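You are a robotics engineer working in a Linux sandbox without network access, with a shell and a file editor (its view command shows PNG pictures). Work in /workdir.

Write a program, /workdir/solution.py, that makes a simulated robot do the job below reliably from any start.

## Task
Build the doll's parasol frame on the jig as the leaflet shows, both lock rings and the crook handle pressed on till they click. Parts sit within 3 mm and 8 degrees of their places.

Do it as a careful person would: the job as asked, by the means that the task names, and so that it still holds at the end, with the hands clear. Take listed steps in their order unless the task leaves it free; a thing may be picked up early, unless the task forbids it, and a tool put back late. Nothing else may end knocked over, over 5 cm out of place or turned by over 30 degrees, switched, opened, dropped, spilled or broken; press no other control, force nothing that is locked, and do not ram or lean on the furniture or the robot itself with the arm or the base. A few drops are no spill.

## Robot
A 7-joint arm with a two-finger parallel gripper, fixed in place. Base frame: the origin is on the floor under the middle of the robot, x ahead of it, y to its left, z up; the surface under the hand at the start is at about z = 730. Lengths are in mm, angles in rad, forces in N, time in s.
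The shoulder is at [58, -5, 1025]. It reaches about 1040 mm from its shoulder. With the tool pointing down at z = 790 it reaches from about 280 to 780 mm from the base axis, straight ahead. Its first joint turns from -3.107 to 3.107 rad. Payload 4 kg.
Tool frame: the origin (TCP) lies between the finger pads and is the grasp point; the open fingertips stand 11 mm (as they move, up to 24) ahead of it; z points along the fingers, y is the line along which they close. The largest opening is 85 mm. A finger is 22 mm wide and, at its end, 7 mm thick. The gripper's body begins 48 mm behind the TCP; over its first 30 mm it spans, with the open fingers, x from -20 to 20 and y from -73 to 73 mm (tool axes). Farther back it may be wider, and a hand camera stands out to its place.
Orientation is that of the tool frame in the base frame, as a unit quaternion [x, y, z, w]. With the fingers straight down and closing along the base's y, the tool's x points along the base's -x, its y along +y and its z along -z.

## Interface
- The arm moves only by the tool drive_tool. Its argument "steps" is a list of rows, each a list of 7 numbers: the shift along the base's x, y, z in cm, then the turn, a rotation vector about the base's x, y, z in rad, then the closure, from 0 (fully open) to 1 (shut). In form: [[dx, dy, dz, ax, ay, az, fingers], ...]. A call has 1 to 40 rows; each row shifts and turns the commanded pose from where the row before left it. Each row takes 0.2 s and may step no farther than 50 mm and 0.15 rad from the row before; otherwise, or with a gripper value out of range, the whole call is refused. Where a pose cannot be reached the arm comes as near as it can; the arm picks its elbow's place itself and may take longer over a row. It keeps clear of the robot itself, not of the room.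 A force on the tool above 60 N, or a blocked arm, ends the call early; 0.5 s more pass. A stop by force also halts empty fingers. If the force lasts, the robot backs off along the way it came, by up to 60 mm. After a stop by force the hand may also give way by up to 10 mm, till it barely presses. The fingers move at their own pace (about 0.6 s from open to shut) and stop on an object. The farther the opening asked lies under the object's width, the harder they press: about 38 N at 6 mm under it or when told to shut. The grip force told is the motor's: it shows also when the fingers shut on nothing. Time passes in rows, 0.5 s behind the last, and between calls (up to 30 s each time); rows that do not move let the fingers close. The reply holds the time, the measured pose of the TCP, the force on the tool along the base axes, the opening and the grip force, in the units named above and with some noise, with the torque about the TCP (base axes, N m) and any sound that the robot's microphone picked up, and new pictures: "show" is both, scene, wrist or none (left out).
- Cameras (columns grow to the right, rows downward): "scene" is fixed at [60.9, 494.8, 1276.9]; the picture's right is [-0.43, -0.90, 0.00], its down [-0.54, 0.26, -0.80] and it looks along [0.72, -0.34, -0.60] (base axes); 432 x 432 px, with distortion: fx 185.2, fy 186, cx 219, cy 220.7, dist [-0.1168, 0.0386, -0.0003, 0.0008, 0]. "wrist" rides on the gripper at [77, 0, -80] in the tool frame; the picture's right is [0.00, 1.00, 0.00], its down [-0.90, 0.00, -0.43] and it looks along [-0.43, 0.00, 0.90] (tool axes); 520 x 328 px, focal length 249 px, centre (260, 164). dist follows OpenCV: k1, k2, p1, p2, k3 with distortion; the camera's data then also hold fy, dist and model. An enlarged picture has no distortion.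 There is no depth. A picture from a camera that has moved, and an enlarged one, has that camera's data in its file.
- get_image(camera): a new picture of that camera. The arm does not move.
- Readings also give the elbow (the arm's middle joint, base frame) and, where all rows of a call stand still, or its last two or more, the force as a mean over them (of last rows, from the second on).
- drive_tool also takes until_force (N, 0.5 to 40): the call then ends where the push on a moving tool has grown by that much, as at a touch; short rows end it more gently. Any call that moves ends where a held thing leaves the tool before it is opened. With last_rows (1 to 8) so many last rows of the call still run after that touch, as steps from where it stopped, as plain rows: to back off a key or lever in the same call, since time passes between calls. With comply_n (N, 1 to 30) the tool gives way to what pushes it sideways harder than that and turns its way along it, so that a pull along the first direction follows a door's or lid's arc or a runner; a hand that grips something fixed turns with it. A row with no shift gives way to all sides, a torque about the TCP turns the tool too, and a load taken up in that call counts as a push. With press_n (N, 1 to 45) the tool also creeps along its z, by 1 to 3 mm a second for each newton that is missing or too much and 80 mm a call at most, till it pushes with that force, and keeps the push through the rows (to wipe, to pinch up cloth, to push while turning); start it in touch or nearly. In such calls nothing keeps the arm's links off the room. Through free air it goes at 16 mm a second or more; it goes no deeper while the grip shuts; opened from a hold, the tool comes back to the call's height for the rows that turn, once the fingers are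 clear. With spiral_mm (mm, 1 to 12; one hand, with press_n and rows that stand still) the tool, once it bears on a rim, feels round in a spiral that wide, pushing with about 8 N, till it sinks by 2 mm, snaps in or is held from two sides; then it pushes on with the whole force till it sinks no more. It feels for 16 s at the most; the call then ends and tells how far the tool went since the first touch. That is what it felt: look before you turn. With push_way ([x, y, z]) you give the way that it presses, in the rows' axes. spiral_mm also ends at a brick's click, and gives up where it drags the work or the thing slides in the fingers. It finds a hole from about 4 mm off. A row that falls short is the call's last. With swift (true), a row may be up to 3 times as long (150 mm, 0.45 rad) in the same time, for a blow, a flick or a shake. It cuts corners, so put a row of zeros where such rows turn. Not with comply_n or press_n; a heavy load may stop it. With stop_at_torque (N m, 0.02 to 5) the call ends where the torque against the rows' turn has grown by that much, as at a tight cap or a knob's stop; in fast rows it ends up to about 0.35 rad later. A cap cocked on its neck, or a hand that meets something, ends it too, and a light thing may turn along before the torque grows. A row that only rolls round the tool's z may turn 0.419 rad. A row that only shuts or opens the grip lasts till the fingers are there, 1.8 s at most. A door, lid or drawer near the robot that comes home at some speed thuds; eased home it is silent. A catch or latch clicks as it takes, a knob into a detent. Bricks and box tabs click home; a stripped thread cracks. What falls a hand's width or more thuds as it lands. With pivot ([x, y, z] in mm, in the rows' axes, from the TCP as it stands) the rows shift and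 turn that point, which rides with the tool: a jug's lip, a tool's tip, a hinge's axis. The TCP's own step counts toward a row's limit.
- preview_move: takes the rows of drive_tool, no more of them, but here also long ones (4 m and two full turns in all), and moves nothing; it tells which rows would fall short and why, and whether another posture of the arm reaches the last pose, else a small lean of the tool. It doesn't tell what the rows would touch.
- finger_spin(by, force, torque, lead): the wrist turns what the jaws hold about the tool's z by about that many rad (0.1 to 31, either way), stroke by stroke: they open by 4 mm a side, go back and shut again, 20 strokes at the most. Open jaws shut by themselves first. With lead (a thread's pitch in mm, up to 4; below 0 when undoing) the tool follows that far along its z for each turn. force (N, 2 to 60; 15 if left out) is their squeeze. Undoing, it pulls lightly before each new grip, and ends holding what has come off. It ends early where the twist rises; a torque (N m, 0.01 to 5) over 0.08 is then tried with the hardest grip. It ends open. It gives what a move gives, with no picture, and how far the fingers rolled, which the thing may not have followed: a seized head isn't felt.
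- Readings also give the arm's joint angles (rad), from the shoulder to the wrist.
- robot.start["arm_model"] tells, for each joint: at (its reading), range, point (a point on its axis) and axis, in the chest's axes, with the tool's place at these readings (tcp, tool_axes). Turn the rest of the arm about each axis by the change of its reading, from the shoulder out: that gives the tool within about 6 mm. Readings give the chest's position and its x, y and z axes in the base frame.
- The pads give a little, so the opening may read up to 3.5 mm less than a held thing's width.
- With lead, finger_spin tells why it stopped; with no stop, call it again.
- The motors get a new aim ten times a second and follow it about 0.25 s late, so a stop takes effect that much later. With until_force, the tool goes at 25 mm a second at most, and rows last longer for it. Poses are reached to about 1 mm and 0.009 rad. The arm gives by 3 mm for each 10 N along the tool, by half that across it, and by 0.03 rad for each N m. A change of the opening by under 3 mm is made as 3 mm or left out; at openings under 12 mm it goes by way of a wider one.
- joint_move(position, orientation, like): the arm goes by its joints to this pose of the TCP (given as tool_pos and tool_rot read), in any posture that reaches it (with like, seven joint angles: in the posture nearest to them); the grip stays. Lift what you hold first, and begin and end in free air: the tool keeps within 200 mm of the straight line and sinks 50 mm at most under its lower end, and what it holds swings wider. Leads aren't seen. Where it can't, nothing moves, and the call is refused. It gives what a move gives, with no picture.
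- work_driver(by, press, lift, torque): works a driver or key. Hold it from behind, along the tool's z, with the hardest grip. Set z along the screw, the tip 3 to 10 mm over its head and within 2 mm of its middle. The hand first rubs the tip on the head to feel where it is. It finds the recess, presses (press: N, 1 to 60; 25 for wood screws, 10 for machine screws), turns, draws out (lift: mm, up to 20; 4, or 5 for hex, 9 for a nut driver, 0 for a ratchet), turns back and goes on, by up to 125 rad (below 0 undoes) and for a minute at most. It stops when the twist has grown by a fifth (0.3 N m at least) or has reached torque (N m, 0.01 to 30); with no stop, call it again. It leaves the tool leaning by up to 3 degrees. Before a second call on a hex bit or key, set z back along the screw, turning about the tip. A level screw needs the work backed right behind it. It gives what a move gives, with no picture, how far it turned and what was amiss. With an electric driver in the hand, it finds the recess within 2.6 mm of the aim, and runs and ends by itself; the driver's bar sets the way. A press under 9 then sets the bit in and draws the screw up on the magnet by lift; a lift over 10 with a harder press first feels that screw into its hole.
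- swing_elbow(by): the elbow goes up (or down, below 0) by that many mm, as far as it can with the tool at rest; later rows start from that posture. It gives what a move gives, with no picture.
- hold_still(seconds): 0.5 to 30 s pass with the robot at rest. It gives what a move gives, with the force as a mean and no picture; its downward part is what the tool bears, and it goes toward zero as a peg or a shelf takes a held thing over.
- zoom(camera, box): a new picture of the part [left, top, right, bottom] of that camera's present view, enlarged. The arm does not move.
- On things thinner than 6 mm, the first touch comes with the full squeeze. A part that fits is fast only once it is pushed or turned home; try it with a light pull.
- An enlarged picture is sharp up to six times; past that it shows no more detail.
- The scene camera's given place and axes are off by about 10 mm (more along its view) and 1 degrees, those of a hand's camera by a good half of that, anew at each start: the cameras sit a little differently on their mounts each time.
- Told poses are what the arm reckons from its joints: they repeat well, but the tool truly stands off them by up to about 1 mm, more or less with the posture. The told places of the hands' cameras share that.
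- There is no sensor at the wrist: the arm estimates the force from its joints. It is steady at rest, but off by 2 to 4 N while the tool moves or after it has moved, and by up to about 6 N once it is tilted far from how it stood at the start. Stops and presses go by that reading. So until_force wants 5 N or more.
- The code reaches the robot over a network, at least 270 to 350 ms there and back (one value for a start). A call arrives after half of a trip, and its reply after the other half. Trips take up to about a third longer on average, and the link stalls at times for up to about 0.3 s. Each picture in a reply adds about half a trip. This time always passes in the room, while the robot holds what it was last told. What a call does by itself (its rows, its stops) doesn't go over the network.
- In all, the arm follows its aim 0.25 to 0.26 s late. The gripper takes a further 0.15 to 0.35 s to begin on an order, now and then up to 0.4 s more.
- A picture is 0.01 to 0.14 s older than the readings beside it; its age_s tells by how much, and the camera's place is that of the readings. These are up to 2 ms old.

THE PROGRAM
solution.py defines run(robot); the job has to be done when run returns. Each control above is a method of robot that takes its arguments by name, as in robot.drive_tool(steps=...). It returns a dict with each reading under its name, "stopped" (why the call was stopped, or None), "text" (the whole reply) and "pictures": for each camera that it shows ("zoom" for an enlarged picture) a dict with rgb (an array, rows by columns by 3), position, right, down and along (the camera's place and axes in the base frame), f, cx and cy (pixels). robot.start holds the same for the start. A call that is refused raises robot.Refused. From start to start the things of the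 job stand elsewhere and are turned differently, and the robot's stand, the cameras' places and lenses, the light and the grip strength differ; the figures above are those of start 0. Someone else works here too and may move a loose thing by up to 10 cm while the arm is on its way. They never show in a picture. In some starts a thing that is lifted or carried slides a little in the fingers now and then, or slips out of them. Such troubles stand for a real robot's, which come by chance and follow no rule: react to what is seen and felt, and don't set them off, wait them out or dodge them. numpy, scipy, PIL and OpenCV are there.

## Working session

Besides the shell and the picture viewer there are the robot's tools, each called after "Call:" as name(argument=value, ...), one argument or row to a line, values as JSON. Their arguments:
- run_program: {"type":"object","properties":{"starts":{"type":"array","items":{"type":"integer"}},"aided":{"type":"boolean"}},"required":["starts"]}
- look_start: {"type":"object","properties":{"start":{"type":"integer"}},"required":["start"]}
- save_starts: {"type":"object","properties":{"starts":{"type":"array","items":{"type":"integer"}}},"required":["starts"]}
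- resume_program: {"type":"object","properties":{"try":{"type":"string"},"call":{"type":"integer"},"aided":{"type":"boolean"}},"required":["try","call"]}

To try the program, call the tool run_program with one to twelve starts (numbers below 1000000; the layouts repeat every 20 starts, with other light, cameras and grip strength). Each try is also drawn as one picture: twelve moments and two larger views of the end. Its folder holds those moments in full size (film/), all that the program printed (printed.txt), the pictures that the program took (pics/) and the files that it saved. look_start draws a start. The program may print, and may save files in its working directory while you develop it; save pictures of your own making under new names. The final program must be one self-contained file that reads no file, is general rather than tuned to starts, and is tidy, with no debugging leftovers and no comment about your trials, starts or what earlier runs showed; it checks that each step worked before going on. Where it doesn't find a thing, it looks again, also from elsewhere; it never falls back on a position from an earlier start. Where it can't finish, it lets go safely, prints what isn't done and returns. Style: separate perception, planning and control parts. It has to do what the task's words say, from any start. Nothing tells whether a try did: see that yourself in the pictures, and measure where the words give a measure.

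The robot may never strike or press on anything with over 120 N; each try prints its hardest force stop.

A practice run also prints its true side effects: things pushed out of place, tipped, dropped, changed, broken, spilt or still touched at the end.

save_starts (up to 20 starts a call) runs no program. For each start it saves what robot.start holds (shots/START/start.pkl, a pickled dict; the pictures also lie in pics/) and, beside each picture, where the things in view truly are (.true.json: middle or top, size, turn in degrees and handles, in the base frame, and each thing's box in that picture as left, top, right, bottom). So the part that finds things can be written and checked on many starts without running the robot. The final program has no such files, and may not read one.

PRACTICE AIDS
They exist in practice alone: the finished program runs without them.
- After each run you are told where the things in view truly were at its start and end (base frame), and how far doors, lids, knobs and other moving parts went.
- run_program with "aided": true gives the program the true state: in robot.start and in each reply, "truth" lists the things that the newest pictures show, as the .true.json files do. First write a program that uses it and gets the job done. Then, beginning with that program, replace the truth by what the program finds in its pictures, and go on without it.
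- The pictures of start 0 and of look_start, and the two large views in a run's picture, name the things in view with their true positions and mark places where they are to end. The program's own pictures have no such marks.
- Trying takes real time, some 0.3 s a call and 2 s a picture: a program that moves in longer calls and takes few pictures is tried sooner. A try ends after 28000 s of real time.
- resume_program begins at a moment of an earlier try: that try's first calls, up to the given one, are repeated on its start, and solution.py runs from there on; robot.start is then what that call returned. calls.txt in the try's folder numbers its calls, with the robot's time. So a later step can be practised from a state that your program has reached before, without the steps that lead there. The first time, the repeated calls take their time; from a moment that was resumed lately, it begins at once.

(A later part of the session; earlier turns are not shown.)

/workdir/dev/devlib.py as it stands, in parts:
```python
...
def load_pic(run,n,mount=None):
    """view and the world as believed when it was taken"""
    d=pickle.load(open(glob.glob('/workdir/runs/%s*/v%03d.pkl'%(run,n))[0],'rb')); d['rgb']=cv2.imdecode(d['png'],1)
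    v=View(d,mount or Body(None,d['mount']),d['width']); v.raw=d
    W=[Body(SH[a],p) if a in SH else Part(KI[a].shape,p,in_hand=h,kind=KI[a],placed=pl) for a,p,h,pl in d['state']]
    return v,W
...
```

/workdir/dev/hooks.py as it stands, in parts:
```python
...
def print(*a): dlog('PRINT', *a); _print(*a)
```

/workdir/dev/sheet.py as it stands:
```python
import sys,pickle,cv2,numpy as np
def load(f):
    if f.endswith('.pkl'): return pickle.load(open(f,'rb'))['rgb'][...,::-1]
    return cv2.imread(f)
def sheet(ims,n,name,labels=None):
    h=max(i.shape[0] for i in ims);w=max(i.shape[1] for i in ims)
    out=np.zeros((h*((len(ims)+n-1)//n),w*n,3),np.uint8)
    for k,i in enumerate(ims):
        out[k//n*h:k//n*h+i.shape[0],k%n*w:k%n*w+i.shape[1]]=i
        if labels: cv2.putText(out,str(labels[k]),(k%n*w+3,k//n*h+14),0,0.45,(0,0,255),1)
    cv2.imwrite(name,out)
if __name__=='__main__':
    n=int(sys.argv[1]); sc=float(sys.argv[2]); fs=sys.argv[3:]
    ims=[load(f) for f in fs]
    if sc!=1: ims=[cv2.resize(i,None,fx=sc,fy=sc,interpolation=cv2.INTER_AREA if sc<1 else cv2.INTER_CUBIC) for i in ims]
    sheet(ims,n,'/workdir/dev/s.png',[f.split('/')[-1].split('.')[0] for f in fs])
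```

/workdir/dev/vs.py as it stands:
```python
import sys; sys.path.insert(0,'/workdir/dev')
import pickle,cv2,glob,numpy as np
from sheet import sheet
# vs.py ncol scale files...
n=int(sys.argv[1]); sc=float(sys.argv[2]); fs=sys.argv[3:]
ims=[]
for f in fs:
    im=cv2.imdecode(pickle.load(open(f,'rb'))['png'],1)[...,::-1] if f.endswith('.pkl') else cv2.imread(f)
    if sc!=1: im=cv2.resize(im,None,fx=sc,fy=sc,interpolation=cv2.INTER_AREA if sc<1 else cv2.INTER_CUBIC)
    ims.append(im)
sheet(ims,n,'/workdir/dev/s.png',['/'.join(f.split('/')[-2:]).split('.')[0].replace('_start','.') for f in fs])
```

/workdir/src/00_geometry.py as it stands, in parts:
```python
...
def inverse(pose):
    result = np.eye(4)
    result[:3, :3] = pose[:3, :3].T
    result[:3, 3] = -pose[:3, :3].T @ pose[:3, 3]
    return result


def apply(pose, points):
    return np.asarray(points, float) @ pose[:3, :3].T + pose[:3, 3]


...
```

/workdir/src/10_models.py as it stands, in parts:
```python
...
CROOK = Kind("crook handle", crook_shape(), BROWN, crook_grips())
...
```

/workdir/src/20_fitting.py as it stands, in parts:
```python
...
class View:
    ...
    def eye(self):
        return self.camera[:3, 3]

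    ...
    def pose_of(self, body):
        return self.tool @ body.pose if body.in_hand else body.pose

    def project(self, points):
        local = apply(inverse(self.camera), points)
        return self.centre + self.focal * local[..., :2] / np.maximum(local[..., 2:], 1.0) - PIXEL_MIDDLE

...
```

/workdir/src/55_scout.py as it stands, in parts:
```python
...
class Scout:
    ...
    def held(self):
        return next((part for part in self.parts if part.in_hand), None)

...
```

Call:
run_program(
  starts=[10,4],
  aided=true,
)

```text
start 10: the program ran to its end; ended at 18 s after 7 calls; force stops 0; side effects: none; picture: runs/015_start10/film.png
truly, at the start (base frame, mm): short black notch middle [442.0, -73.0, 754.0], turned -90.0 degrees; yellow stop sleeve middle [582.0, -73.0, 753.0], turned -90.0 degrees; tall green runner middle [533.0, -241.0, 752.0], turned -85.0 degrees; gold tip cup middle [730.0, -117.0, 736.0], turned 156.0 degrees; red collar middle [652.0, -73.0, 751.0], turned -90.0 degrees; long bamboo rib middle [601.0, 573.0, 760.0], turned -7.0 degrees; red stretcher middle [463.0, 589.0, 755.0], turned -7.0 degrees; long bamboo rib middle [597.0, 540.0, 760.0], turned -7.0 degrees; red stretcher middle [460.0, 555.0, 755.0], turned -7.0 degrees; long bamboo rib middle [593.0, 506.0, 760.0], turned -7.0 degrees; red stretcher middle [456.0, 522.0, 755.0], turned -7.0 degrees; long bamboo rib middle [590.0, 472.0, 760.0], turned -7.0 degrees; red stretcher middle [452.0, 488.0, 755.0], turned -7.0 degrees; long bamboo rib middle [586.0, 438.0, 760.0], turned -7.0 degrees; red stretcher middle [448.0, 454.0, 755.0], turned -7.0 degrees; long bamboo rib middle [582.0, 405.0, 760.0], turned -7.0 degrees
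truly, at the end (base frame, mm): yellow stop sleeve middle [582.0, -73.0, 753.0], turned -90.0 degrees; long bamboo rib middle [601.0, 573.0, 760.0], turned -7.0 degrees; red stretcher middle [463.0, 589.0, 755.0], turned -7.0 degrees; long bamboo rib middle [597.0, 540.0, 760.0], turned -7.0 degrees; red stretcher middle [460.0, 555.0, 755.0], turned -7.0 degrees; long bamboo rib middle [593.0, 506.0, 760.0], turned -7.0 degrees; red stretcher middle [456.0, 522.0, 755.0], turned -7.0 degrees; long bamboo rib middle [590.0, 472.0, 760.0], turned -7.0 degrees; red stretcher middle [452.0, 488.0, 755.0], turned -7.0 degrees; long bamboo rib middle [586.0, 438.0, 760.0], turned -7.0 degrees; red stretcher middle [448.0, 454.0, 755.0], turned -7.0 degrees; long bamboo rib middle [582.0, 405.0, 760.0], turned -7.0 degrees; red stretcher middle [444.0, 420.0, 755.0], turned -7.0 degrees; white lock ring middle [512.0, -73.0, 752.0], turned -90.0 degrees; white lock ring middle [512.0, -157.0, 752.0], turned -90.0 degrees
Stopped: the arm stopped on its way: fell short
Not done: notch, rib, rib, rib, rib, rib, rib, lock ring, sleeve, runner, stretcher, stretcher, stretcher, stretcher, stretcher, stretcher, lock ring, tip cup, collar, crook handle

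start 4: the program ran to its end; ended at 773 s after 326 calls; force stops 0; side effects: none; picture: runs/015_start4/film.png
truly, at the start (base frame, mm): short black notch middle [379.0, 105.0, 751.0], turned -1.0 degrees; yellow stop sleeve middle [499.0, 254.0, 753.0], turned -45.0 degrees; tall green runner middle [453.0, 26.0, 759.0], turned 12.0 degrees; gold tip cup middle [576.0, 49.0, 736.0], turned 81.0 degrees; red collar middle [548.0, 303.0, 751.0], turned -45.0 degrees; long bamboo rib middle [46.0, 734.0, 760.0], turned 56.0 degrees; red stretcher middle [-31.0, 619.0, 755.0], turned 56.0 degrees; long bamboo rib middle [75.0, 715.0, 760.0], turned 56.0 degrees; red stretcher middle [-3.0, 600.0, 755.0], turned 56.0 degrees; long bamboo rib middle [103.0, 696.0, 760.0], turned 56.0 degrees; red stretcher middle [25.0, 581.0, 755.0], turned 56.0 degrees; long bamboo rib middle [131.0, 677.0, 760.0], turned 56.0 degrees; red stretcher middle [53.0, 562.0, 755.0], turned 56.0 degrees; long bamboo rib middle [159.0, 658.0, 760.0], turned 56.0 degrees; red stretcher middle [81.0, 543.0, 755.0], turned 56.0 degrees; long bamboo rib middle [187.0, 639.0, 760.0], turned 56.0 degrees
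truly, at the end (base frame, mm): short black notch middle [305.0, 405.0, 776.0], turned 135.0 degrees; tall green runner middle [306.0, 404.0, 832.0], turned 135.0 degrees; gold tip cup middle [306.0, 405.0, 896.0], turned 169.0 degrees; red collar middle [306.0, 404.0, 908.0], turned 1.0 degrees; long bamboo rib middle [282.0, 319.0, 778.0], turned -105.0 degrees; red stretcher middle [292.0, 355.0, 801.0], turned -105.0 degrees; long bamboo rib middle [219.0, 382.0, 778.0], turned -165.0 degrees; red stretcher middle [256.0, 392.0, 801.0], turned -165.0 degrees; long bamboo rib middle [243.0, 467.0, 778.0], turned 135.0 degrees; red stretcher middle [269.0, 441.0, 801.0], turned 135.0 degrees; long bamboo rib middle [329.0, 491.0, 778.0], turned 75.0 degrees; red stretcher middle [319.0, 453.0, 801.0], turned 75.0 degrees; long bamboo rib middle [392.0, 428.0, 778.0], turned 15.0 degrees; red stretcher middle [354.0, 418.0, 801.0], turned 15.0 degrees; long bamboo rib middle [367.0, 342.0, 778.0], turned -45.0 degrees; white lock ring middle [305.0, 405.0, 783.0], turned 0.0 degrees
Setback: there is no free route
Setback: there is no free route
Setback: there is no free route
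Setback: there is no free route
Setback: there is no free route
The frame is built.
```

```bash
cd /workdir; cat runs/015_start10/log.txt | cut -c1-220; grep -v "^  #\|^  pic" runs/015_start4/log.txt | sed 's/ spread.*//' | cut -c1-190 | head -150
```

```text
>> overview 
  #1 7.0s drive_tool30  pos [ 410.6 -286.5 1150.2] F [ 0.7  1.1 -1.7] w 85.1  joints allow a turn about the tool's z of: [4.189, -2.793]
  pic1 #2 zoom 1.0 view-aim [0.66 1.   0.27] view-pose [-0.37  0.71  0.07] q [-1.57 -0.12 -0.71  1.8  -0.29  0.81  0.35]
  #3 10.1s drive_tool8  pos [ 498.8  -43.5 1150.4] F [-0.3  0.4 -0.3] w 85.1  joints allow a turn about the tool's z of: [4.189, 0.0]
  pic2 #4 zoom 1.0 view-aim [0.39 0.56 0.48] view-pose [-0.31  0.48  0.08] q [-1.43 -0.27 -0.97  1.82 -0.53  0.89  0.53]
  #5 14.6s drive_tool8  pos [ 453.6  211.  1150. ] F [-0.4  1.3 -1.8] w 85.1  joints allow a turn about the tool's z of: [4.189, 0.0]
  pic3 #6 zoom 1.0 view-aim [-0.12  0.4   0.3 ] view-pose [-0.57  0.7   0.3 ] q [-1.48 -0.77 -0.9   1.81 -1.14  1.46  0.97]
  #7 17.5s drive_tool8  pos [ 310.4  379.9 1150.2] F [-0.9  1.2 -1.9] w 85.1  out of reach, approached as far as the arm can: row 7 (row 7: the arm would meet the robot's body; short by 22.0 mm and 0.035 rad) | joints al
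!! overview: the arm stopped on its way: fell short
PRINT Stopped: the arm stopped on its way: fell short
PRINT Not done: notch, rib, rib, rib, rib, rib, rib, lock ring, sleeve, runner, stretcher, stretcher, stretcher, stretcher, stretcher, stretcher, lock ring, tip cup, collar, crook handle
>> overview 
>> calibrate 
fit1 calibrate jig score 0.80 d [ 1.46 -2.2   0.    0.    0.   -0.35]
  mount [ 0.83 -0.46  1.47 -0.08 -0.09 -0.31] wobble [ 0.    0.    0.   -0.03 -0.06 -0.01 -0.04  0.08 -0.02  0.12  0.07  0.06 -0.04 -0.1  -0.02  0.    0.    0.  ]
fit2 calibrate jig score 0.76 d [-2.03  2.22  0.    0.    0.    0.39]
  mount [-1.41 -1.49  1.55 -0.18 -0.2  -0.63] wobble [ 0.06  0.05 -0.04 -0.02 -0.    0.02  0.01 -0.14  0.02 -0.06  0.09  0.01]
fit3 measure body score 0.81 d [ 5.26 -2.2   0.    0.    0.    0.05]
fit4 measure best body score 0.73 ev 13.4 d [  -0.25    0.24    0.     -0.     -0.   -180.  ] mid [502.84 199.92 730.  ] tilt 0 | 0.37/3.3/0 0.73/13.4/0
fit5 measure body score 0.84 d [-2.03  6.22  0.    0.    0.    0.71]
fit6 measure best body score 0.78 ev 24.2 d [-0.53  0.23  0.    0.    0.    0.11] mid [ 88.25 646.6  730.  ] tilt 0 | 0.78/24.2/0 0.48/10.4/0
fit7 survey leaflet score 0.77 d [-0.24  4.43  0.    0.    0.    1.4 ]
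>> identify notch [380. 110. 748.]
fit8 locate best notch score 0.81 ev 18.2 d [-2.99 -0.41 -1.62  1.77  9.08  0.33] mid [381.76 108.78 739.93] tilt 24 | 0.81/18.2/24 0.81/18.2/24 0.80/18.1/24 0.81/18.2/24 0.34/2.5/145 0.45/5
>> identify runner [455.  25. 748.]
fit9 locate best runner score 0.79 ev 16.2 d [ 2.58 -0.87  2.37 -0.58 -6.02 -1.61] mid [454.68  33.65 739.44] tilt 21 | 0.78/16.2/21 0.30/1.6/25 0.21/-1.1/82 0.39/4.3/11 0.24/-0.3/107 0.79/1
>> identify tip cup [575.  50. 748.]
fit10 locate best tipcup score 0.61 ev 7.3 d [ -0.43  -1.11  -0.57  -4.23  -0.03 -75.38] mid [575.18  49.52 729.43] tilt 4 | 0.59/7.0/4 0.60/7.2/4 0.59/7.0/4 0.60/7.2/4 0.61/7.3/4 0.36/2.7/1
>> build ========== 0 notch
>> take notch at [378.36 105.35 750.91] tilt 24 w 21 lean 38 cost 1.8 waycost 0.4
fit11 take notch score 0.77 d [-0.23 -0.05 -0.3   0.07  0.04 -0.05]
>> put 
fit12 sight best notch(held) score 0.84 ev 17.2 d [ 0.59 -0.21  0.06 -0.67 -0.44  0.24] mid [20.18  0.21 36.88] tilt 142 | 0.84/17.1/142 0.84/17.2/142 0.84/17.1/142 0.84/17.1/142 0.84/17.1/1
fit13 sight notch(held) score 0.84 d [ 0.55 -0.2   0.05 -0.64 -0.41  0.23]
fit14 sight notch(held) score 0.84 d [ 0.03 -0.01  0.01 -0.04 -0.02  0.01]
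fit14 sight jig score 0.73 d [0.2  0.02 0.26 0.   0.   0.  ]
>> lower 
<< lower ended -0.4 []
fit15 check_place notch score 0.82 d [-0.09  0.44 -0.25 -0.04 -0.04 -0.15]
<< build cpu 4.2
>> build ========== 1 rib
>> take rib at [185.17 638.01 759.98] tilt 0 w 5 lean 8 cost 0.0 waycost 0.6
fit16 take rib score 0.86 d [ 0.75 -0.07 -0.04  0.22 -0.11  0.02]
>> put 
fit17 sight best rib(held) score 0.88 ev 8.1 d [ 1.07 -0.01 -0.35  0.42 -0.34  0.12] mid [-49.39   0.01  25.55] tilt 172 | 0.88/8.1/171 0.88/8.1/172 0.82/7.4/173 0.86/7.8/171 0.83/7.5/173
fit18 sight rib(held) score 0.89 d [ 0.54 -0.01 -0.3   0.25  0.06  0.11]
fit19 sight rib(held) score 0.88 d [ 0.25 -0.   -0.09  0.19 -0.05  0.  ]
fit19 sight jig score 0.80 d [-0.09  0.19  0.23  0.    0.    0.  ]
>> lower 
<< lower ended -0.3 []
fit20 check_place rib score 0.91 d [ 0.07  0.11  1.32  0.5   0.07 -0.3 ]
<< build cpu 1.8
>> build ========== 2 rib
>> take rib at [157.05 657.11 759.98] tilt 0 w 5 lean 8 cost 0.0 waycost 0.7
fit21 take rib score 0.86 d [ 0.58 -0.12 -0.24  0.13 -0.22  0.03]
>> put 
fit22 sight best rib(held) score 0.86 ev 7.6 d [ 0.05  0.02 -0.35  0.39  0.27  0.08] mid [-50.4   -0.02  25.68] tilt 172 | 0.86/7.5/172 0.86/7.5/172 0.86/7.6/172 0.86/7.6/172 0.82/7.4/176
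fit23 sight rib(held) score 0.86 d [ 0.14  0.02 -0.15  0.25  0.34  0.08]
fit24 sight rib(held) score 0.86 d [ 0.02  0.01 -0.01  0.14 -0.2   0.  ]
fit24 sight jig score 0.73 d [ 0.06 -0.29  0.21  0.    0.    0.  ]
>> lower 
<< lower ended -0.1 []
fit25 check_place rib score 0.88 d [ 0.3   0.24  0.2   0.58  0.15 -0.28]
<< build cpu 2.0
>> build ========== 3 rib
>> take rib at [128.92 676.22 759.98] tilt 0 w 5 lean 8 cost 0.0 waycost 0.8
fit26 take rib score 0.85 d [ 0.63 -0.16  0.01  0.4  -0.13  0.01]
>> put 
fit27 sight best rib(held) score 0.86 ev 7.7 d [ 0.33  0.   -0.52  0.15 -0.1   0.11] mid [-50.1   -0.    25.81] tilt 172 | 0.85/7.4/172 0.86/7.7/172 0.86/7.7/172 0.86/7.6/172 0.84/7.5/175
fit28 sight rib(held) score 0.85 d [ 0.2  -0.   -0.3   0.16  0.17  0.11]
fit29 sight rib(held) score 0.85 d [ 0.02  0.01 -0.1   0.1  -0.05 -0.01]
fit29 sight jig score 0.74 d [ 0.03 -0.23  0.11  0.    0.    0.  ]
>> lower 
<< lower ended -0.3 []
fit30 check_place rib score 0.86 d [ 0.42 -0.16 -0.06  0.62  0.44 -0.07]
<< build cpu 1.2
>> build ========== 4 rib
>> take rib at [100.79 695.32 759.98] tilt 0 w 5 lean 4 cost 0.0 waycost 0.7
fit31 take rib score 0.88 d [ 0.73 -0.19 -0.09  0.14 -0.1   0.01]
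>> put 
fit32 sight best rib(held) score 0.87 ev 8.0 d [ 0.32 -0.13 -0.27  0.27 -0.25  0.15] mid [-50.06   0.13  21.3 ] tilt 176 | 0.87/8.0/176 0.87/8.0/176 0.84/6.9/173 0.87/7.9/176 0.85/7.7/175
fit33 sight rib(held) score 0.87 d [ 0.2  -0.12 -0.26  0.24  0.12  0.14]
fit34 sight rib(held) score 0.87 d [-0.05  0.04 -0.08  0.1  -0.12 -0.02]
fit34 sight jig score 0.75 d [ 0.26 -0.23  0.2   0.    0.    0.  ]
>> lower 
<< lower ended -0.4 []
fit35 check_place rib score 0.89 d [-0.13  0.08  1.09  0.43  0.57 -0.27]
<< build cpu 1.2
>> build ========== 5 rib
>> take rib at [ 72.67 714.42 759.98] tilt 0 w 5 lean 4 cost 0.0 waycost 1.4
fit36 take rib score 0.91 d [ 0.7  -0.15 -0.05  0.2  -0.18  0.01]
>> put 
fit37 sight best rib(held) score 0.90 ev 8.1 d [-0.34 -0.1  -2.94  0.68 -1.94  0.14] mid [-50.53   0.1   24.01] tilt 174 | 0.89/8.0/176 0.88/8.0/176 0.88/8.1/176 0.90/8.1/174 0.88/8.0/176
fit38 sight rib(held) score 0.88 d [-0.12 -0.1  -0.05  0.36 -0.2   0.13]
fit39 sight rib(held) score 0.88 d [ 0.01 -0.01 -0.07  0.28  0.1   0.  ]
fit39 sight jig score 0.80 d [0.33 0.15 0.04 0.   0.   0.  ]
>> lower 
<< lower ended 0.4 []
fit40 check_place rib score 0.87 d [ 0.06 -0.24  1.22  0.41  0.04  0.01]
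<< build cpu 1.4
>> build ========== 6 rib
>> take rib at [ 44.54 733.52 759.98] tilt 0 w 5 lean 0 cost 0.0 waycost 1.6
fit41 take rib score 0.90 d [ 0.59 -0.08 -0.12  0.02  0.09  0.01]
>> put 
fit42 sight best rib(held) score 0.86 ev 7.9 d [ 0.44 -0.08  0.01  0.39 -0.15  0.15] mid [-49.56   0.08  16.77] tilt 180 | 0.86/7.8/180 0.86/7.9/180 0.83/6.9/178 0.86/7.8/177 0.86/7.9/180
fit43 sight rib(held) score 0.86 d [ 0.29 -0.06 -0.04  0.23  0.15  0.13]
fit44 sight rib(held) score 0.86 d [ 0.03  0.    0.02  0.14 -0.11  0.  ]
fit44 sight jig score 0.82 d [-0.14  0.24  0.23  0.    0.    0.  ]
>> lower 
<< lower ended -0.6 []
fit45 check_place rib score 0.85 d [-0.14  0.46  0.87  0.32  0.17 -0.08]
<< build cpu 1.9
>> build ========== 7 lock ring
>> take lock ring at [448.39 204.82 752.  ] tilt 0 w 50 lean 38 cost 2.1 waycost 0.5
fit46 take lockring score 0.79 d [-0.22  0.38  0.11  0.05 -0.17 -0.  ]
>> put 
!! put: there is no free route
PRINT Setback: there is no free route
>> recover 
>> put 
!! put: there is no free route
PRINT Setback: there is no free route
>> recover 
>> put 
!! put: there is no free route
PRINT Setback: there is no free route
>> recover 
>> put 
!! put: there is no free route
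PRINT Setback: there is no free route
>> recover 
>> put 
!! put: there is no free route
PRINT Setback: there is no free route
>> recover 
>> put 
fit47 sight best lockring(held) score 0.78 ev 13.6 d [ 0.06 -0.11 -0.26 -1.48  0.01  0.  ] mid [11.16  0.11 22.93] tilt 142 | 0.78/13.6/142 0.78/13.6/142 0.20/-1.2/135 0.78/13.6/142 0.78/13.
fit48 sight lockring(held) score 0.78 d [ 0.06 -0.1  -0.26 -1.46  0.01  0.  ]
fit49 sight lockring(held) score 0.78 d [ 0.   -0.01  0.   -0.04 -0.   -0.  ]
fit49 sight jig score 0.81 d [ 0.61 -0.18 -0.17  0.    0.    0.  ]
>> lower 
<< lower ended -1.1 ['heard: snap']
fit50 check_place lockring score 0.79 d [ 0.73 -0.04  0.51  0.02 -0.05  0.  ]
<< build cpu 15.9
>> build ========== 8 sleeve
>> take sleeve at [497.84 254.37 753.  ] tilt 0 w 18 lean 38 cost 1.3 waycost 0.2
fit51 take sleeve score 0.75 d [0.77 0.3  0.75 0.01 0.36 0.  ]
>> put 
fit52 sight best sleeve(held) score 0.70 ev 6.2 d [-0.44  0.17 -1.53  0.32 -0.34 -0.  ] mid [13.27 -0.17 29.83] tilt 142 | 0.58/4.3/133 0.58/4.3/133 0.70/6.2/142 0.59/4.4/133 0.70/6.2/142
fit53 sight sleeve(held) score 0.72 d [-0.34  0.16 -1.48  0.31 -0.2   0.  ]
fit54 sight sleeve(held) score 0.70 d [-0.08 -0.   -0.05  0.06 -0.14 -0.  ]
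fit54 sight jig score 0.64 d [ 0.67  0.18 -0.27  0.    0.    0.  ]
>> lower 
<< lower ended 0.2 []
fit55 check_place sleeve score 0.74 d [ 1.51 -0.07  1.08 -0.07  0.69  0.  ]
<< build cpu 7.7
>> build ========== 9 runner
>> take runner at [452.39  26.1  759.97] tilt 21 w 21 lean 32 cost 0.9 waycost 0.3
fit56 take runner score 0.81 d [-0.43  0.27 -0.63 -0.04 -0.08 -0.15]
>> put 
fit57 sight best runner(held) score 0.82 ev 14.8 d [-0.36 -0.17 -0.9  -0.37  0.37  0.02] mid [21.98  0.17 44.6 ] tilt 148 | 0.82/14.8/148 0.82/14.8/148 0.82/14.8/148 0.82/14.8/148 0.82/14.8/
```

View /workdir/runs/015_start4/film.png

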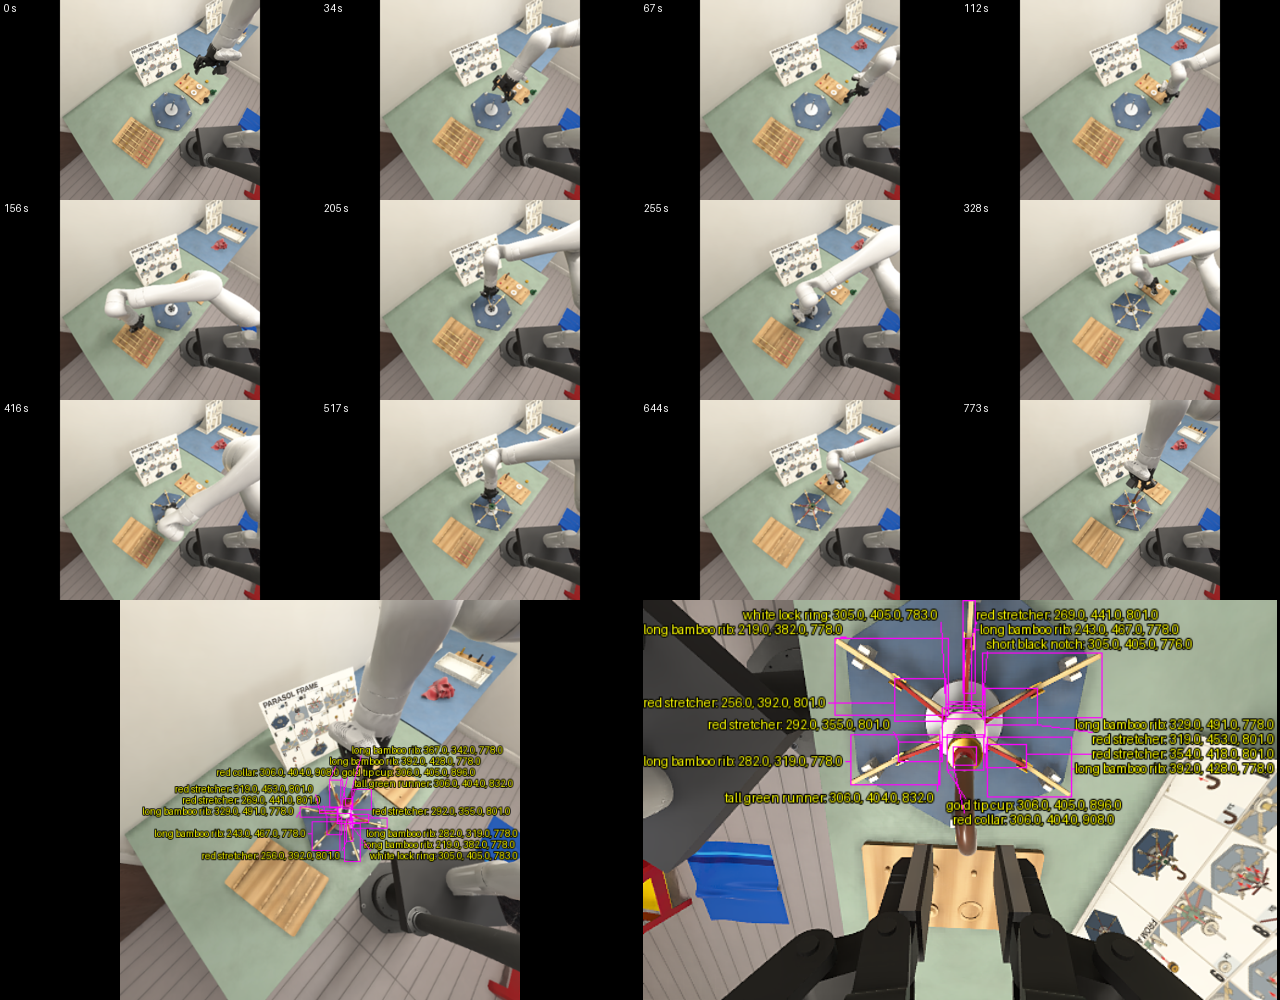

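```bash
cd /workdir && cat > dev/lg.sh <<'E'
#!/bin/bash
# lg.sh run [from] [to] : brief log
grep -v "^  #\|^  pic\|^>> put\|^>> lower\|^<< build\|^  mount" runs/$1/log.txt | awk '/sight .*held.* score/ && !/best/ {n++; if(n%2==1) next} {print}' | sed 's/ spread.*//; s/ mid \[.*//; s/  */ /g' | cut -c1-150 | sed -n "${2:-1},${3:-999}p"
E
chmod +x dev/lg.sh; dev/lg.sh 015_start4 | sed -n '/== 9 runner/,$p'; grep -c joint_move runs/015_start4/log.txt; grep "^  pic" runs/015_start4/log.txt | sed 's/.* q //' | awk 'NR%3==0' | tr '\n' ' '
```

```text
>> build ========== 9 runner
>> take runner at [452.39 26.1 759.97] tilt 21 w 21 lean 32 cost 0.9 waycost 0.3
fit56 take runner score 0.81 d [-0.43 0.27 -0.63 -0.04 -0.08 -0.15]
fit57 sight best runner(held) score 0.82 ev 14.8 d [-0.36 -0.17 -0.9 -0.37 0.37 0.02]
fit59 sight runner(held) score 0.82 d [-0.03 -0.01 -0.01 -0.04 0.02 0.02]
fit59 sight jig score 0.69 d [ 0.44 0.2 -0.05 0. 0. 0. ]
<< lower ended -0.3 []
fit60 check_place runner score 0.81 d [ 0.04 0.08 -0.22 -0.06 -0.07 0.11]
>> build ========== 10 stretcher
>> take stretcher at [107.78 524.06 754.9 ] tilt 0 w 4 lean -20 cost 0.0 waycost 0.5
fit61 take stretcher score 0.83 d [ 0.17 0.16 -0.12 0.08 -0.03 -0.01]
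fit62 sight best stretcher(held) score 0.84 ev 3.8 d [ 0.49 0.2 0.14 -0.06 -0.02 -0.06]
fit64 sight stretcher(held) score 0.84 d [ 0.04 0.07 0.07 -0.02 -0.03 -0.05]
fit64 sight jig score 0.78 d [-0.21 0.08 0.27 0. 0. 0. ]
<< lower ended -0.4 []
fit65 check_place stretcher score 0.73 d [-0.18 -0.51 -0.42 0.04 0.06 0.18]
>> build ========== 11 stretcher
>> take stretcher at [ 79.65 543.16 754.9 ] tilt 0 w 4 lean -20 cost 0.0 waycost 0.3
fit66 take stretcher score 0.86 d [ 0.16 0.08 -0.14 0.16 0.01 0.02]
fit67 sight best stretcher(held) score 0.81 ev 3.6 d [-0.17 0.24 0.13 0.19 -2.49 -0.04]
fit69 sight stretcher(held) score 0.80 d [-0.01 0.09 0.01 0.09 -0.34 -0.05]
fit69 sight jig score 0.76 d [0. 0.14 0.13 0. 0. 0. ]
<< lower ended 0.5 []
fit70 check_place stretcher score 0.84 d [ 0.12 0.26 -0.27 0.73 -0.81 0.04]
>> build ========== 12 stretcher
>> take stretcher at [ 51.53 562.26 754.9 ] tilt 0 w 4 lean -20 cost 0.0 waycost 0.3
fit71 take stretcher score 0.85 d [ 0.19 0.06 -0.12 0.09 0.04 -0.06]
fit72 sight best stretcher(held) score 0.79 ev 3.5 d [ 0.66 -0.05 0.09 0.2 -2.12 0.22]
fit74 sight stretcher(held) score 0.79 d [ 0.05 -0.02 0.05 0.09 -0.25 0.02]
fit74 sight jig score 0.73 d [ 0.11 -0.2 0.05 0. 0. 0. ]
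<< lower ended 1.0 []
fit75 check_place stretcher score 0.82 d [ 0.29 -0.15 1.61 0.22 -0.37 -0.26]
>> build ========== 13 stretcher
>> take stretcher at [ 23.4 581.36 754.9 ] tilt 0 w 4 lean -20 cost 0.0 waycost 0.3
fit76 take stretcher score 0.85 d [ 0.37 -0.08 -0.26 0.04 0.07 -0.11]
fit77 sight best stretcher(held) score 0.80 ev 3.6 d [ 0.04 0.24 0.71 -0. -2.42 -0.14]
fit79 sight stretcher(held) score 0.79 d [ 0.02 0.08 0.16 0.04 -0.29 -0.05]
fit79 sight jig score 0.74 d [ 0.26 -0.08 0.11 0. 0. 0. ]
<< lower ended 0.4 []
fit80 check_place stretcher score 0.80 d [-0.26 0.03 -0.63 0.58 -0.44 -0.02]
>> build ========== 14 stretcher
>> take stretcher at [ -4.73 600.47 754.9 ] tilt 0 w 4 lean -20 cost 0.0 waycost 0.4
fit81 take stretcher score 0.85 d [ 0.36 0.16 -0.11 0.09 0.05 -0.08]
fit82 sight best stretcher(held) score 0.79 ev 3.6 d [ 0.11 0.12 0.58 -0.02 -1.7 -0.1 ]
fit84 sight stretcher(held) score 0.78 d [ 0.04 0.08 0.14 0.04 -0.17 -0.06]
fit84 sight jig score 0.76 d [0.26 0.29 0.18 0. 0. 0. ]
<< lower ended 0.6 []
fit85 check_place stretcher score 0.87 d [-0.11 -0.58 -0.43 0.11 -0.29 0.09]
>> build ========== 15 stretcher
>> take stretcher at [-32.85 619.57 754.9 ] tilt 0 w 4 lean -20 cost 0.0 waycost 0.5
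fit86 take stretcher score 0.87 d [ 0.25 0.06 -0.21 0.11 -0. -0.05]
fit87 sight best stretcher(held) score 0.83 ev 3.9 d [ 0.1 0.18 0.55 0.07 -2.58 -0.03]
fit89 sight stretcher(held) score 0.83 d [ 0.04 0.08 0.13 0.06 -0.35 -0.06]
fit89 sight jig score 0.77 d [-0.06 0.31 0.26 0. 0. 0. ]
<< lower ended 0.4 []
fit90 check_place stretcher score 0.76 d [ 0.66 0.04 1.05 0.02 -1.13 0.03]
>> build ========== 16 lock ring
>> take lock ring at [507.85 145.48 752. ] tilt 0 w 50 lean 32 cost 1.8 waycost 0.4
fit91 take lockring score 0.78 d [-0.07 0.28 0.13 0.04 -0.11 -0. ]
fit92 sight best lockring(held) score 0.67 ev 11.3 d [ 0.35 -0.14 -0.47 -1.83 -0.06 0. ]
fit94 sight lockring(held) score 0.67 d [ 0.01 -0.02 0. -0.09 -0. 0. ]
fit94 sight jig score 0.73 d [0.38 0.2 0. 0. 0. 0. ]
<< lower ended -0.6 ['heard: snap']
fit95 check_place lockring score 0.73 d [ 0.43 0.27 0.6 0.01 -0.04 0. ]
>> build ========== 17 tip cup
>> take tip cup at [575.62 49.58 735.91] tilt 4 w 30 lean 0 cost 0.7 waycost 0.3
fit96 take tipcup score 0.50 d [-0.48 -0.18 -0.53 -0.81 -0.46 0. ]
fit97 sight best tipcup(held) score 0.55 ev 5.9 d [-1.38 -0.12 -1.29 -1.01 0.83 0. ]
fit99 sight tipcup(held) score 0.54 d [-0.23 -0.01 -0.24 -0.71 0.39 0. ]
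fit99 sight jig score 0.82 d [-0.11 0.07 -0.07 0. 0. 0. ]
<< lower ended -1.5 []
fit100 check_place tipcup score 0.55 d [-0.78 -0.41 -1.49 -0.28 2.59 -0. ]
>> build ========== 18 collar
>> take collar at [547.28 303.91 751.5 ] tilt 0 w 18 lean 0 cost 0.8 waycost 0.2
fit101 take collar score 0.84 d [ 0.48 0.07 1.06 -0.03 0.26 0. ]
fit102 sight best collar(held) score 0.75 ev 8.5 d [ 0.01 0.02 -0.82 -0.19 0.14 0. ]
fit104 sight collar(held) score 0.75 d [-0.05 -0.01 -0.06 -0.06 0.03 0. ]
fit104 sight jig score 0.74 d [ 0.11 0.12 -0.23 0. 0. 0. ]
<< lower ended 0.5 []
fit105 check_place collar score 0.79 d [ 0.69 0.09 1.83 -0.19 0.22 0. ]
>> build ========== 19 crook handle
>> take crook handle at [611.79 239.54 773.12] tilt 3 w 13 lean 0 cost -0.3 waycost 0.3
fit106 take crookhandle score 0.80 d [ 1.33 -0.66 -1.38 -0.25 0.74 0.07]
fit107 sight best crookhandle(held) score 0.78 ev 4.4 d [-4.57 -0.02 7.14 0.79 -0.08 -0.96]
fit109 sight crookhandle(held) score 0.74 d [ 0.04 -0.03 -0.1 -0.24 0.39 -0.9 ]
fit109 sight jig score 0.77 d [ 0.22 0.15 -0.01 0. 0. 0. ]
fit110 sight best crookhandle(held) score 0.77 ev 3.6 d [ 0.1 -0.02 0.16 -0.53 -1.13 -1.72]
fit112 sight crookhandle(held) score 0.73 d [ 0.06 -0.01 -0.08 -0.05 -0.04 -0.2 ]
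fit112 sight jig score 0.75 d [-0.17 0.18 0.03 0. 0. 0. ]
<< lower ended -1.7 []
fit113 check_place crookhandle score 0.63 d [-0.18 0.61 -2.09 1.21 1.89 5.78]
PRINT The frame is built.
0
[ 0.05 -0.12 -0.41  1.83 -0.04  0.78 -0.01] [ 1.1   0.47 -1.59  1.61  0.92  1.07 -0.82] [ 0.59  1.02 -1.23  1.15  0.82  1.83 -0.33] [ 1.19  0.99 -1.04  0.87  0.83  1.54 -0.34] [-0.33  0.52 -0.55  1.93  0.27  0.78 -1.66] [-0.25  0.79 -0.52  1.51  0.27  0.95 -1.62] [ 0.69  1.   -1.18  2.11  1.68  1.49  0.67] [ 0.41  0.71 -0.58  1.75  0.32  0.79 -1.89] [ 0.49  0.95 -0.79  1.36  0.57  1.19 -1.07] [ 0.67  1.04 -0.91  1.26  0.78  1.35 -0.28] [ 0.62  1.   -1.1   1.59  0.99  1.23  0.39] [ 0.43  0.99 -1.29  1.91  1.15  1.17  1.22] [ 0.21  1.3  -1.63  1.91  1.29  1.53  2.33] [ 1.03  0.99 -0.66  1.4   0.96  1.58  0.44] [ 0.99  0.84 -0.74  1.78  1.22  1.36  0.55] [ 0.7   0.63 -0.92  2.01  1.31  1.05  1.01] [ 0.74  0.57 -0.09  1.74 -0.12  0.82 -1.53] [ 0.71  0.79 -0.34  1.36  0.15  1.15 -0.77] [ 0.76  0.89 -0.64  1.28  0.53  1.29 -0.13] [ 0.73  0.86 -0.9   1.55  0.81  1.22  0.52] [ 0.52  0.76 -1.07  1.91  0.98  1.    1.35] [ 0.13  0.94 -1.39  2.    1.14  1.07  2.44] [ 0.67  0.73 -1.03  2.    1.38  1.18  0.97] [ 0.42  0.71 -1.07  1.5   0.62  1.31  0.81] [ 0.41  0.7  -1.09  1.49  0.63  1.33  0.79] [ 0.4   0.67 -1.1   1.43  0.6   1.42  0.87] 
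```

```bash
cd /workdir && sed -n '/== 19 crook/,$p' runs/015_start4/log.txt | sed 's/joints allow.*//' | cut -c1-230; cd runs/015_start4; python3 ../../dev/vs.py 3 1 f106* f107* f110* f113* f096* f097*
```

```text
>> build ========== 19 crook handle
>> take crook handle at [611.79 239.54 773.12] tilt 3 w 13 lean 0 cost -0.3 waycost 0.3
  #310 744.8s drive_tool10  pos [604.3 247.4 836.9] F [-0.2  0.9  0.2] w 25.6  
  pic76 #311 zoom 3.1 view-aim [ 0.08 -0.21 -0.15] view-pose [-1.3   0.77  0.34] q [ 0.    1.1  -0.99  1.15  0.83  1.31  1.46]
fit106 take crookhandle score 0.80 d [ 1.33 -0.66 -1.38 -0.25  0.74  0.07] spread [0.41 0.08 0.29 0.11 0.46 0.16]
  #312 746.6s drive_tool2  pos [605.1 246.9 836.1] F [0.2 0.8 0. ] w 25.6  
  #313 749.3s drive_tool9 {'until_force': 8} pos [605.1 246.7 798.4] F [ 0.5 -0.5  0.1] w 25.6  
  #314 750.8s drive_tool1  pos [605.  246.7 798.4] F [ 0.5 -0.6  0.2] w 13.2  mean force: [0.48, -0.53, 0.11] | 
  #315 752.9s drive_tool6  pos [605.6 247.1 836.7] F [-0.4 -0.1 -0.5] w 13.2  
>> put 
  #316 756.2s drive_tool11  pos [ 307.9  401.7 1008.1] F [ 1.3 -0.7 -1.2] w 13.2  
  pic77 #317 zoom 2.2 view-aim [ 0.21 -0.53  0.5 ] view-pose [-0.4  -0.17  0.08] q [ 0.41  0.65 -1.1   1.42  0.58  1.42  0.84]
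fit107 sight best crookhandle(held) score 0.78 ev 4.4 d [-4.57 -0.02  7.14  0.79 -0.08 -0.96] mid [ 8.57 -0.02 50.54] tilt 179 | 0.74/3.9/179 0.75/4.2/179 0.73/3.9/179 0.76/4.3/179 0.78/4.4/179
fit108 sight crookhandle(held) score 0.61 d [-1.39 -0.    0.38 -0.04  1.38 -1.16] spread [0.2  0.05 0.39 0.12 0.18 0.34]
fit109 sight crookhandle(held) score 0.74 d [ 0.04 -0.03 -0.1  -0.24  0.39 -0.9 ] spread [0.18 0.04 0.38 0.09 0.17 0.3 ]
fit109 sight jig score 0.77 d [ 0.22  0.15 -0.01  0.    0.    0.  ] spread [0.12 0.07 0.2  0.   0.   0.  ]
  #318 758.5s drive_tool2  pos [ 311.7  399.8 1001.5] F [ 0.6 -0.9  1. ] w 13.2  
  pic78 #319 zoom 2.0 view-aim [-0.28  0.31  0.96] view-pose [-0.88  0.4   0.15] q [ 0.4   0.67 -1.1   1.43  0.6   1.42  0.87]
fit110 sight best crookhandle(held) score 0.77 ev 3.6 d [ 0.1  -0.02  0.16 -0.53 -1.13 -1.72] mid [ 8.42 -0.08 50.49] tilt 179 | 0.77/3.6/179 0.77/3.6/179 0.75/3.4/179 0.77/3.6/179 0.71/3.5/179
fit111 sight crookhandle(held) score 0.72 d [ 0.24  0.03 -0.23 -0.24 -0.94 -0.64] spread [0.19 0.05 0.39 0.11 0.19 0.33]
fit112 sight crookhandle(held) score 0.73 d [ 0.06 -0.01 -0.08 -0.05 -0.04 -0.2 ] spread [0.19 0.05 0.39 0.11 0.18 0.32]
fit112 sight jig score 0.75 d [-0.17  0.18  0.03  0.    0.    0.  ] spread [0.12 0.08 0.2  0.   0.   0.  ]
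>> lower 
  #320 760.7s drive_tool2  pos [ 312.5  399.1 1001.6] F [-0.3  0.3 -0.4] w 13.2  
  #321 765.3s drive_tool18 {'until_force': 30} pos [313.6 397.8 963.2] F [ 1.5 -3.3  2.5] w 13.6 stopped in row 18: the force on the tool changed by as much as was asked; the commanded pose now lies on the row's line, as far along
<< lower ended -1.7 []
  #322 766.8s drive_tool3  pos [313.3 398.  963.5] F [ 5.2 -5.8  1.4] w 13.6  
  #323 768.7s drive_tool1  pos [313.2 398.1 963.6] F [ 0.1 -1.1  0.9] w 25.2  mean force: [0.2, -1.26, 0.97] | 
  #324 770.5s drive_tool5  pos [ 309.6  400.8 1002.8] F [ 1.3 -0.1 -0.2] w 25.2  
  pic79 #325 zoom 3.0 view-aim [-2.21  1.42 -0.05] view-pose [-0.55  0.12  0.04] q [ 0.39  0.67 -1.12  1.43  0.59  1.41  0.89]
fit113 check_place crookhandle score 0.63 d [-0.18  0.61 -2.09  1.21  1.89  5.78] spread [0.48 0.07 0.4  0.1  0.55 0.12]
<< build cpu 1.4
  #326 772.6s drive_tool3  pos [ 309.3  400.9 1063. ] F [ 0.5 -0.5 -0.7] w 25.2  
PRINT The frame is built.
```

View /workdir/dev/s.png

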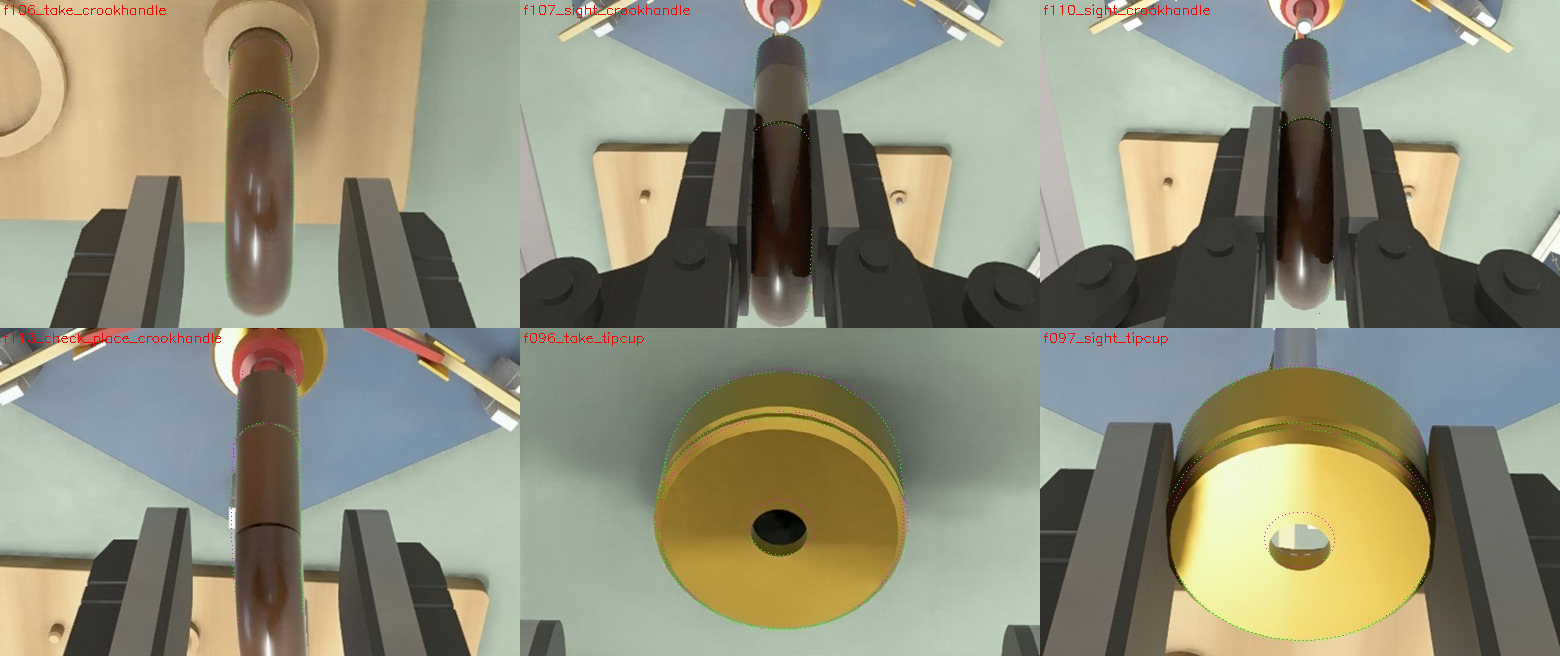

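```bash
cd /workdir && ls runs/015_start4/film | tail -5; grep -n "^321\|^ *321" runs/015_start4/calls.txt | cut -c1-300; grep "#321" runs/015_start4/log.txt | cut -c100-; cd runs/015_start4; python3 ../../dev/vs.py 3 1 v076.pkl v078.pkl v079.pkl; cp ../../dev/s.png ../../dev/s1.png
```

```text
07_328s.png
08_416s.png
09_517s.png
10_644s.png
11_773s.png
321:321 765.3 s drive_tool
opped in row 18: the force on the tool changed by as much as was asked; the commanded pose now lies on the row's line, as far along as the tool got joints allow a turn about the tool's z of: [5.411, -2.618] | stopped in row 18: the force on the tool changed by as much as was asked; the commanded pose now lies on the row's line, as far along as the tool got
```

View /workdir/dev/s1.png

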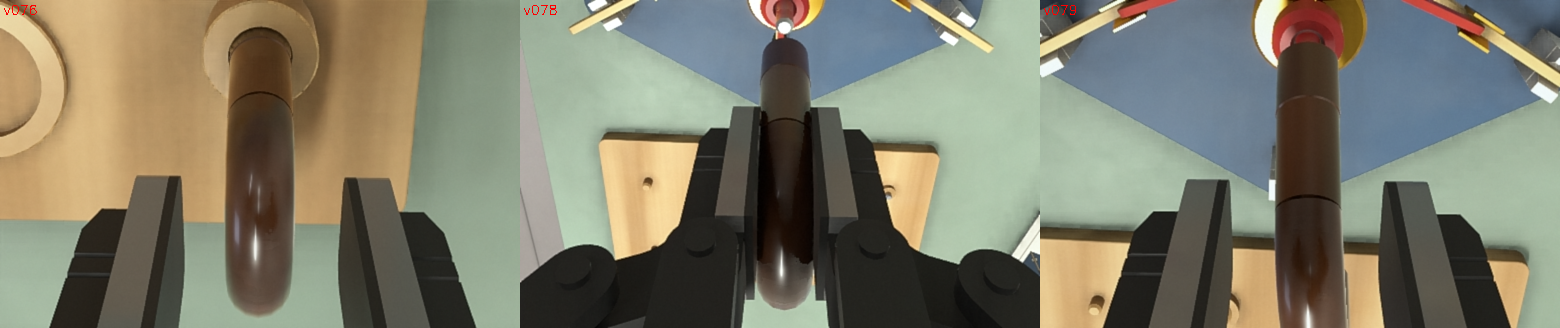

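```bash
cd /workdir/dev && sed -i "s/^SH=.*/SH={f.name:f.shape for f in FIXTURES}/" devlib.py && cat > c1.py <<'E'
from devlib import *
for n in (76,77,78,79):
    v,W=load_pic('015_start4',n); c=[p for p in W if getattr(p,'kind',None) is CROOK][0]
    P=v.pose_of(c); eye=apply(inverse(P),v.eye); print(n,'eye in part',eye,'in hand',c.in_hand, c.pose[:3,3])
    side=np.sign(eye[0])
    for z in (0,10,14,16,17,18,20,40): print('   z',z,v.project(apply(P,[side*6.5,0,z])),end='')
    print()
    g=v.rgb.astype(float).sum(2); col=int(v.project(apply(P,[0,0,20]))[0]); 
    prof=g[:,col-4:col+5].mean(1); d=np.abs(np.diff(prof)); print('   edges at',[(i+.5,int(d[i])) for i in range(1,230) if d[i]>12 and d[i]>=d[i-1] and d[i]>d[i+1]])
E
python3 c1.py
```

```text
76 eye in part [-75.52  -1.49 173.39] in hand False [597.96 253.34 742.  ]
   z 0 [261.9    8.46]   z 10 [262.01  24.69]   z 14 [262.06  31.66]   z 16 [262.08  35.25]   z 17 [262.1   37.08]   z 18 [262.11  38.92]   z 20 [262.13  42.67]   z 40 [262.43  85.09]
   edges at [(2.5, 36), (26.5, 162), (37.5, 15), (90.5, 61), (93.5, 40), (212.5, 12)]
77 eye in part [-73.68  -1.41 135.65] in hand True [ 4.    0.   57.69]
   z 0 [260.94  37.54]   z 10 [261.08  54.3 ]   z 14 [261.13  61.61]   z 16 [261.17  65.41]   z 17 [261.18  67.35]   z 18 [261.2   69.32]   z 20 [261.23  73.33]   z 40 [261.61 120.31]
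   edges at [(16.5, 36), (21.5, 122), (29.5, 20), (32.5, 147), (63.5, 30), (120.5, 85), (122.5, 65)]
78 eye in part [-69.78  -2.38 128.25] in hand True [ 8.53 -0.05 50.65]
   z 0 [265.74  36.79]   z 10 [265.57  53.35]   z 14 [265.49  60.61]   z 16 [265.45  64.39]   z 17 [265.43  66.32]   z 18 [265.41  68.28]   z 20 [265.37  72.28]   z 40 [264.87 119.7 ]
   edges at [(8.5, 15), (17.5, 58), (21.5, 210), (33.5, 208), (37.5, 80), (64.5, 20), (117.5, 81), (119.5, 71)]
79 eye in part [-70.41  -3.97 167.88] in hand False [304.45 404.89 914.  ]
   z 0 [267.18  19.75]   z 10 [267.26  35.34]   z 14 [267.29  42.05]   z 16 [267.31  45.52]   z 17 [267.32  47.29]   z 18 [267.33  49.07]   z 20 [267.35  52.69]   z 40 [267.56  94.01]
   edges at [(19.5, 15), (29.5, 34), (32.5, 24), (41.5, 28), (94.5, 18), (193.5, 41), (197.5, 54)]
```

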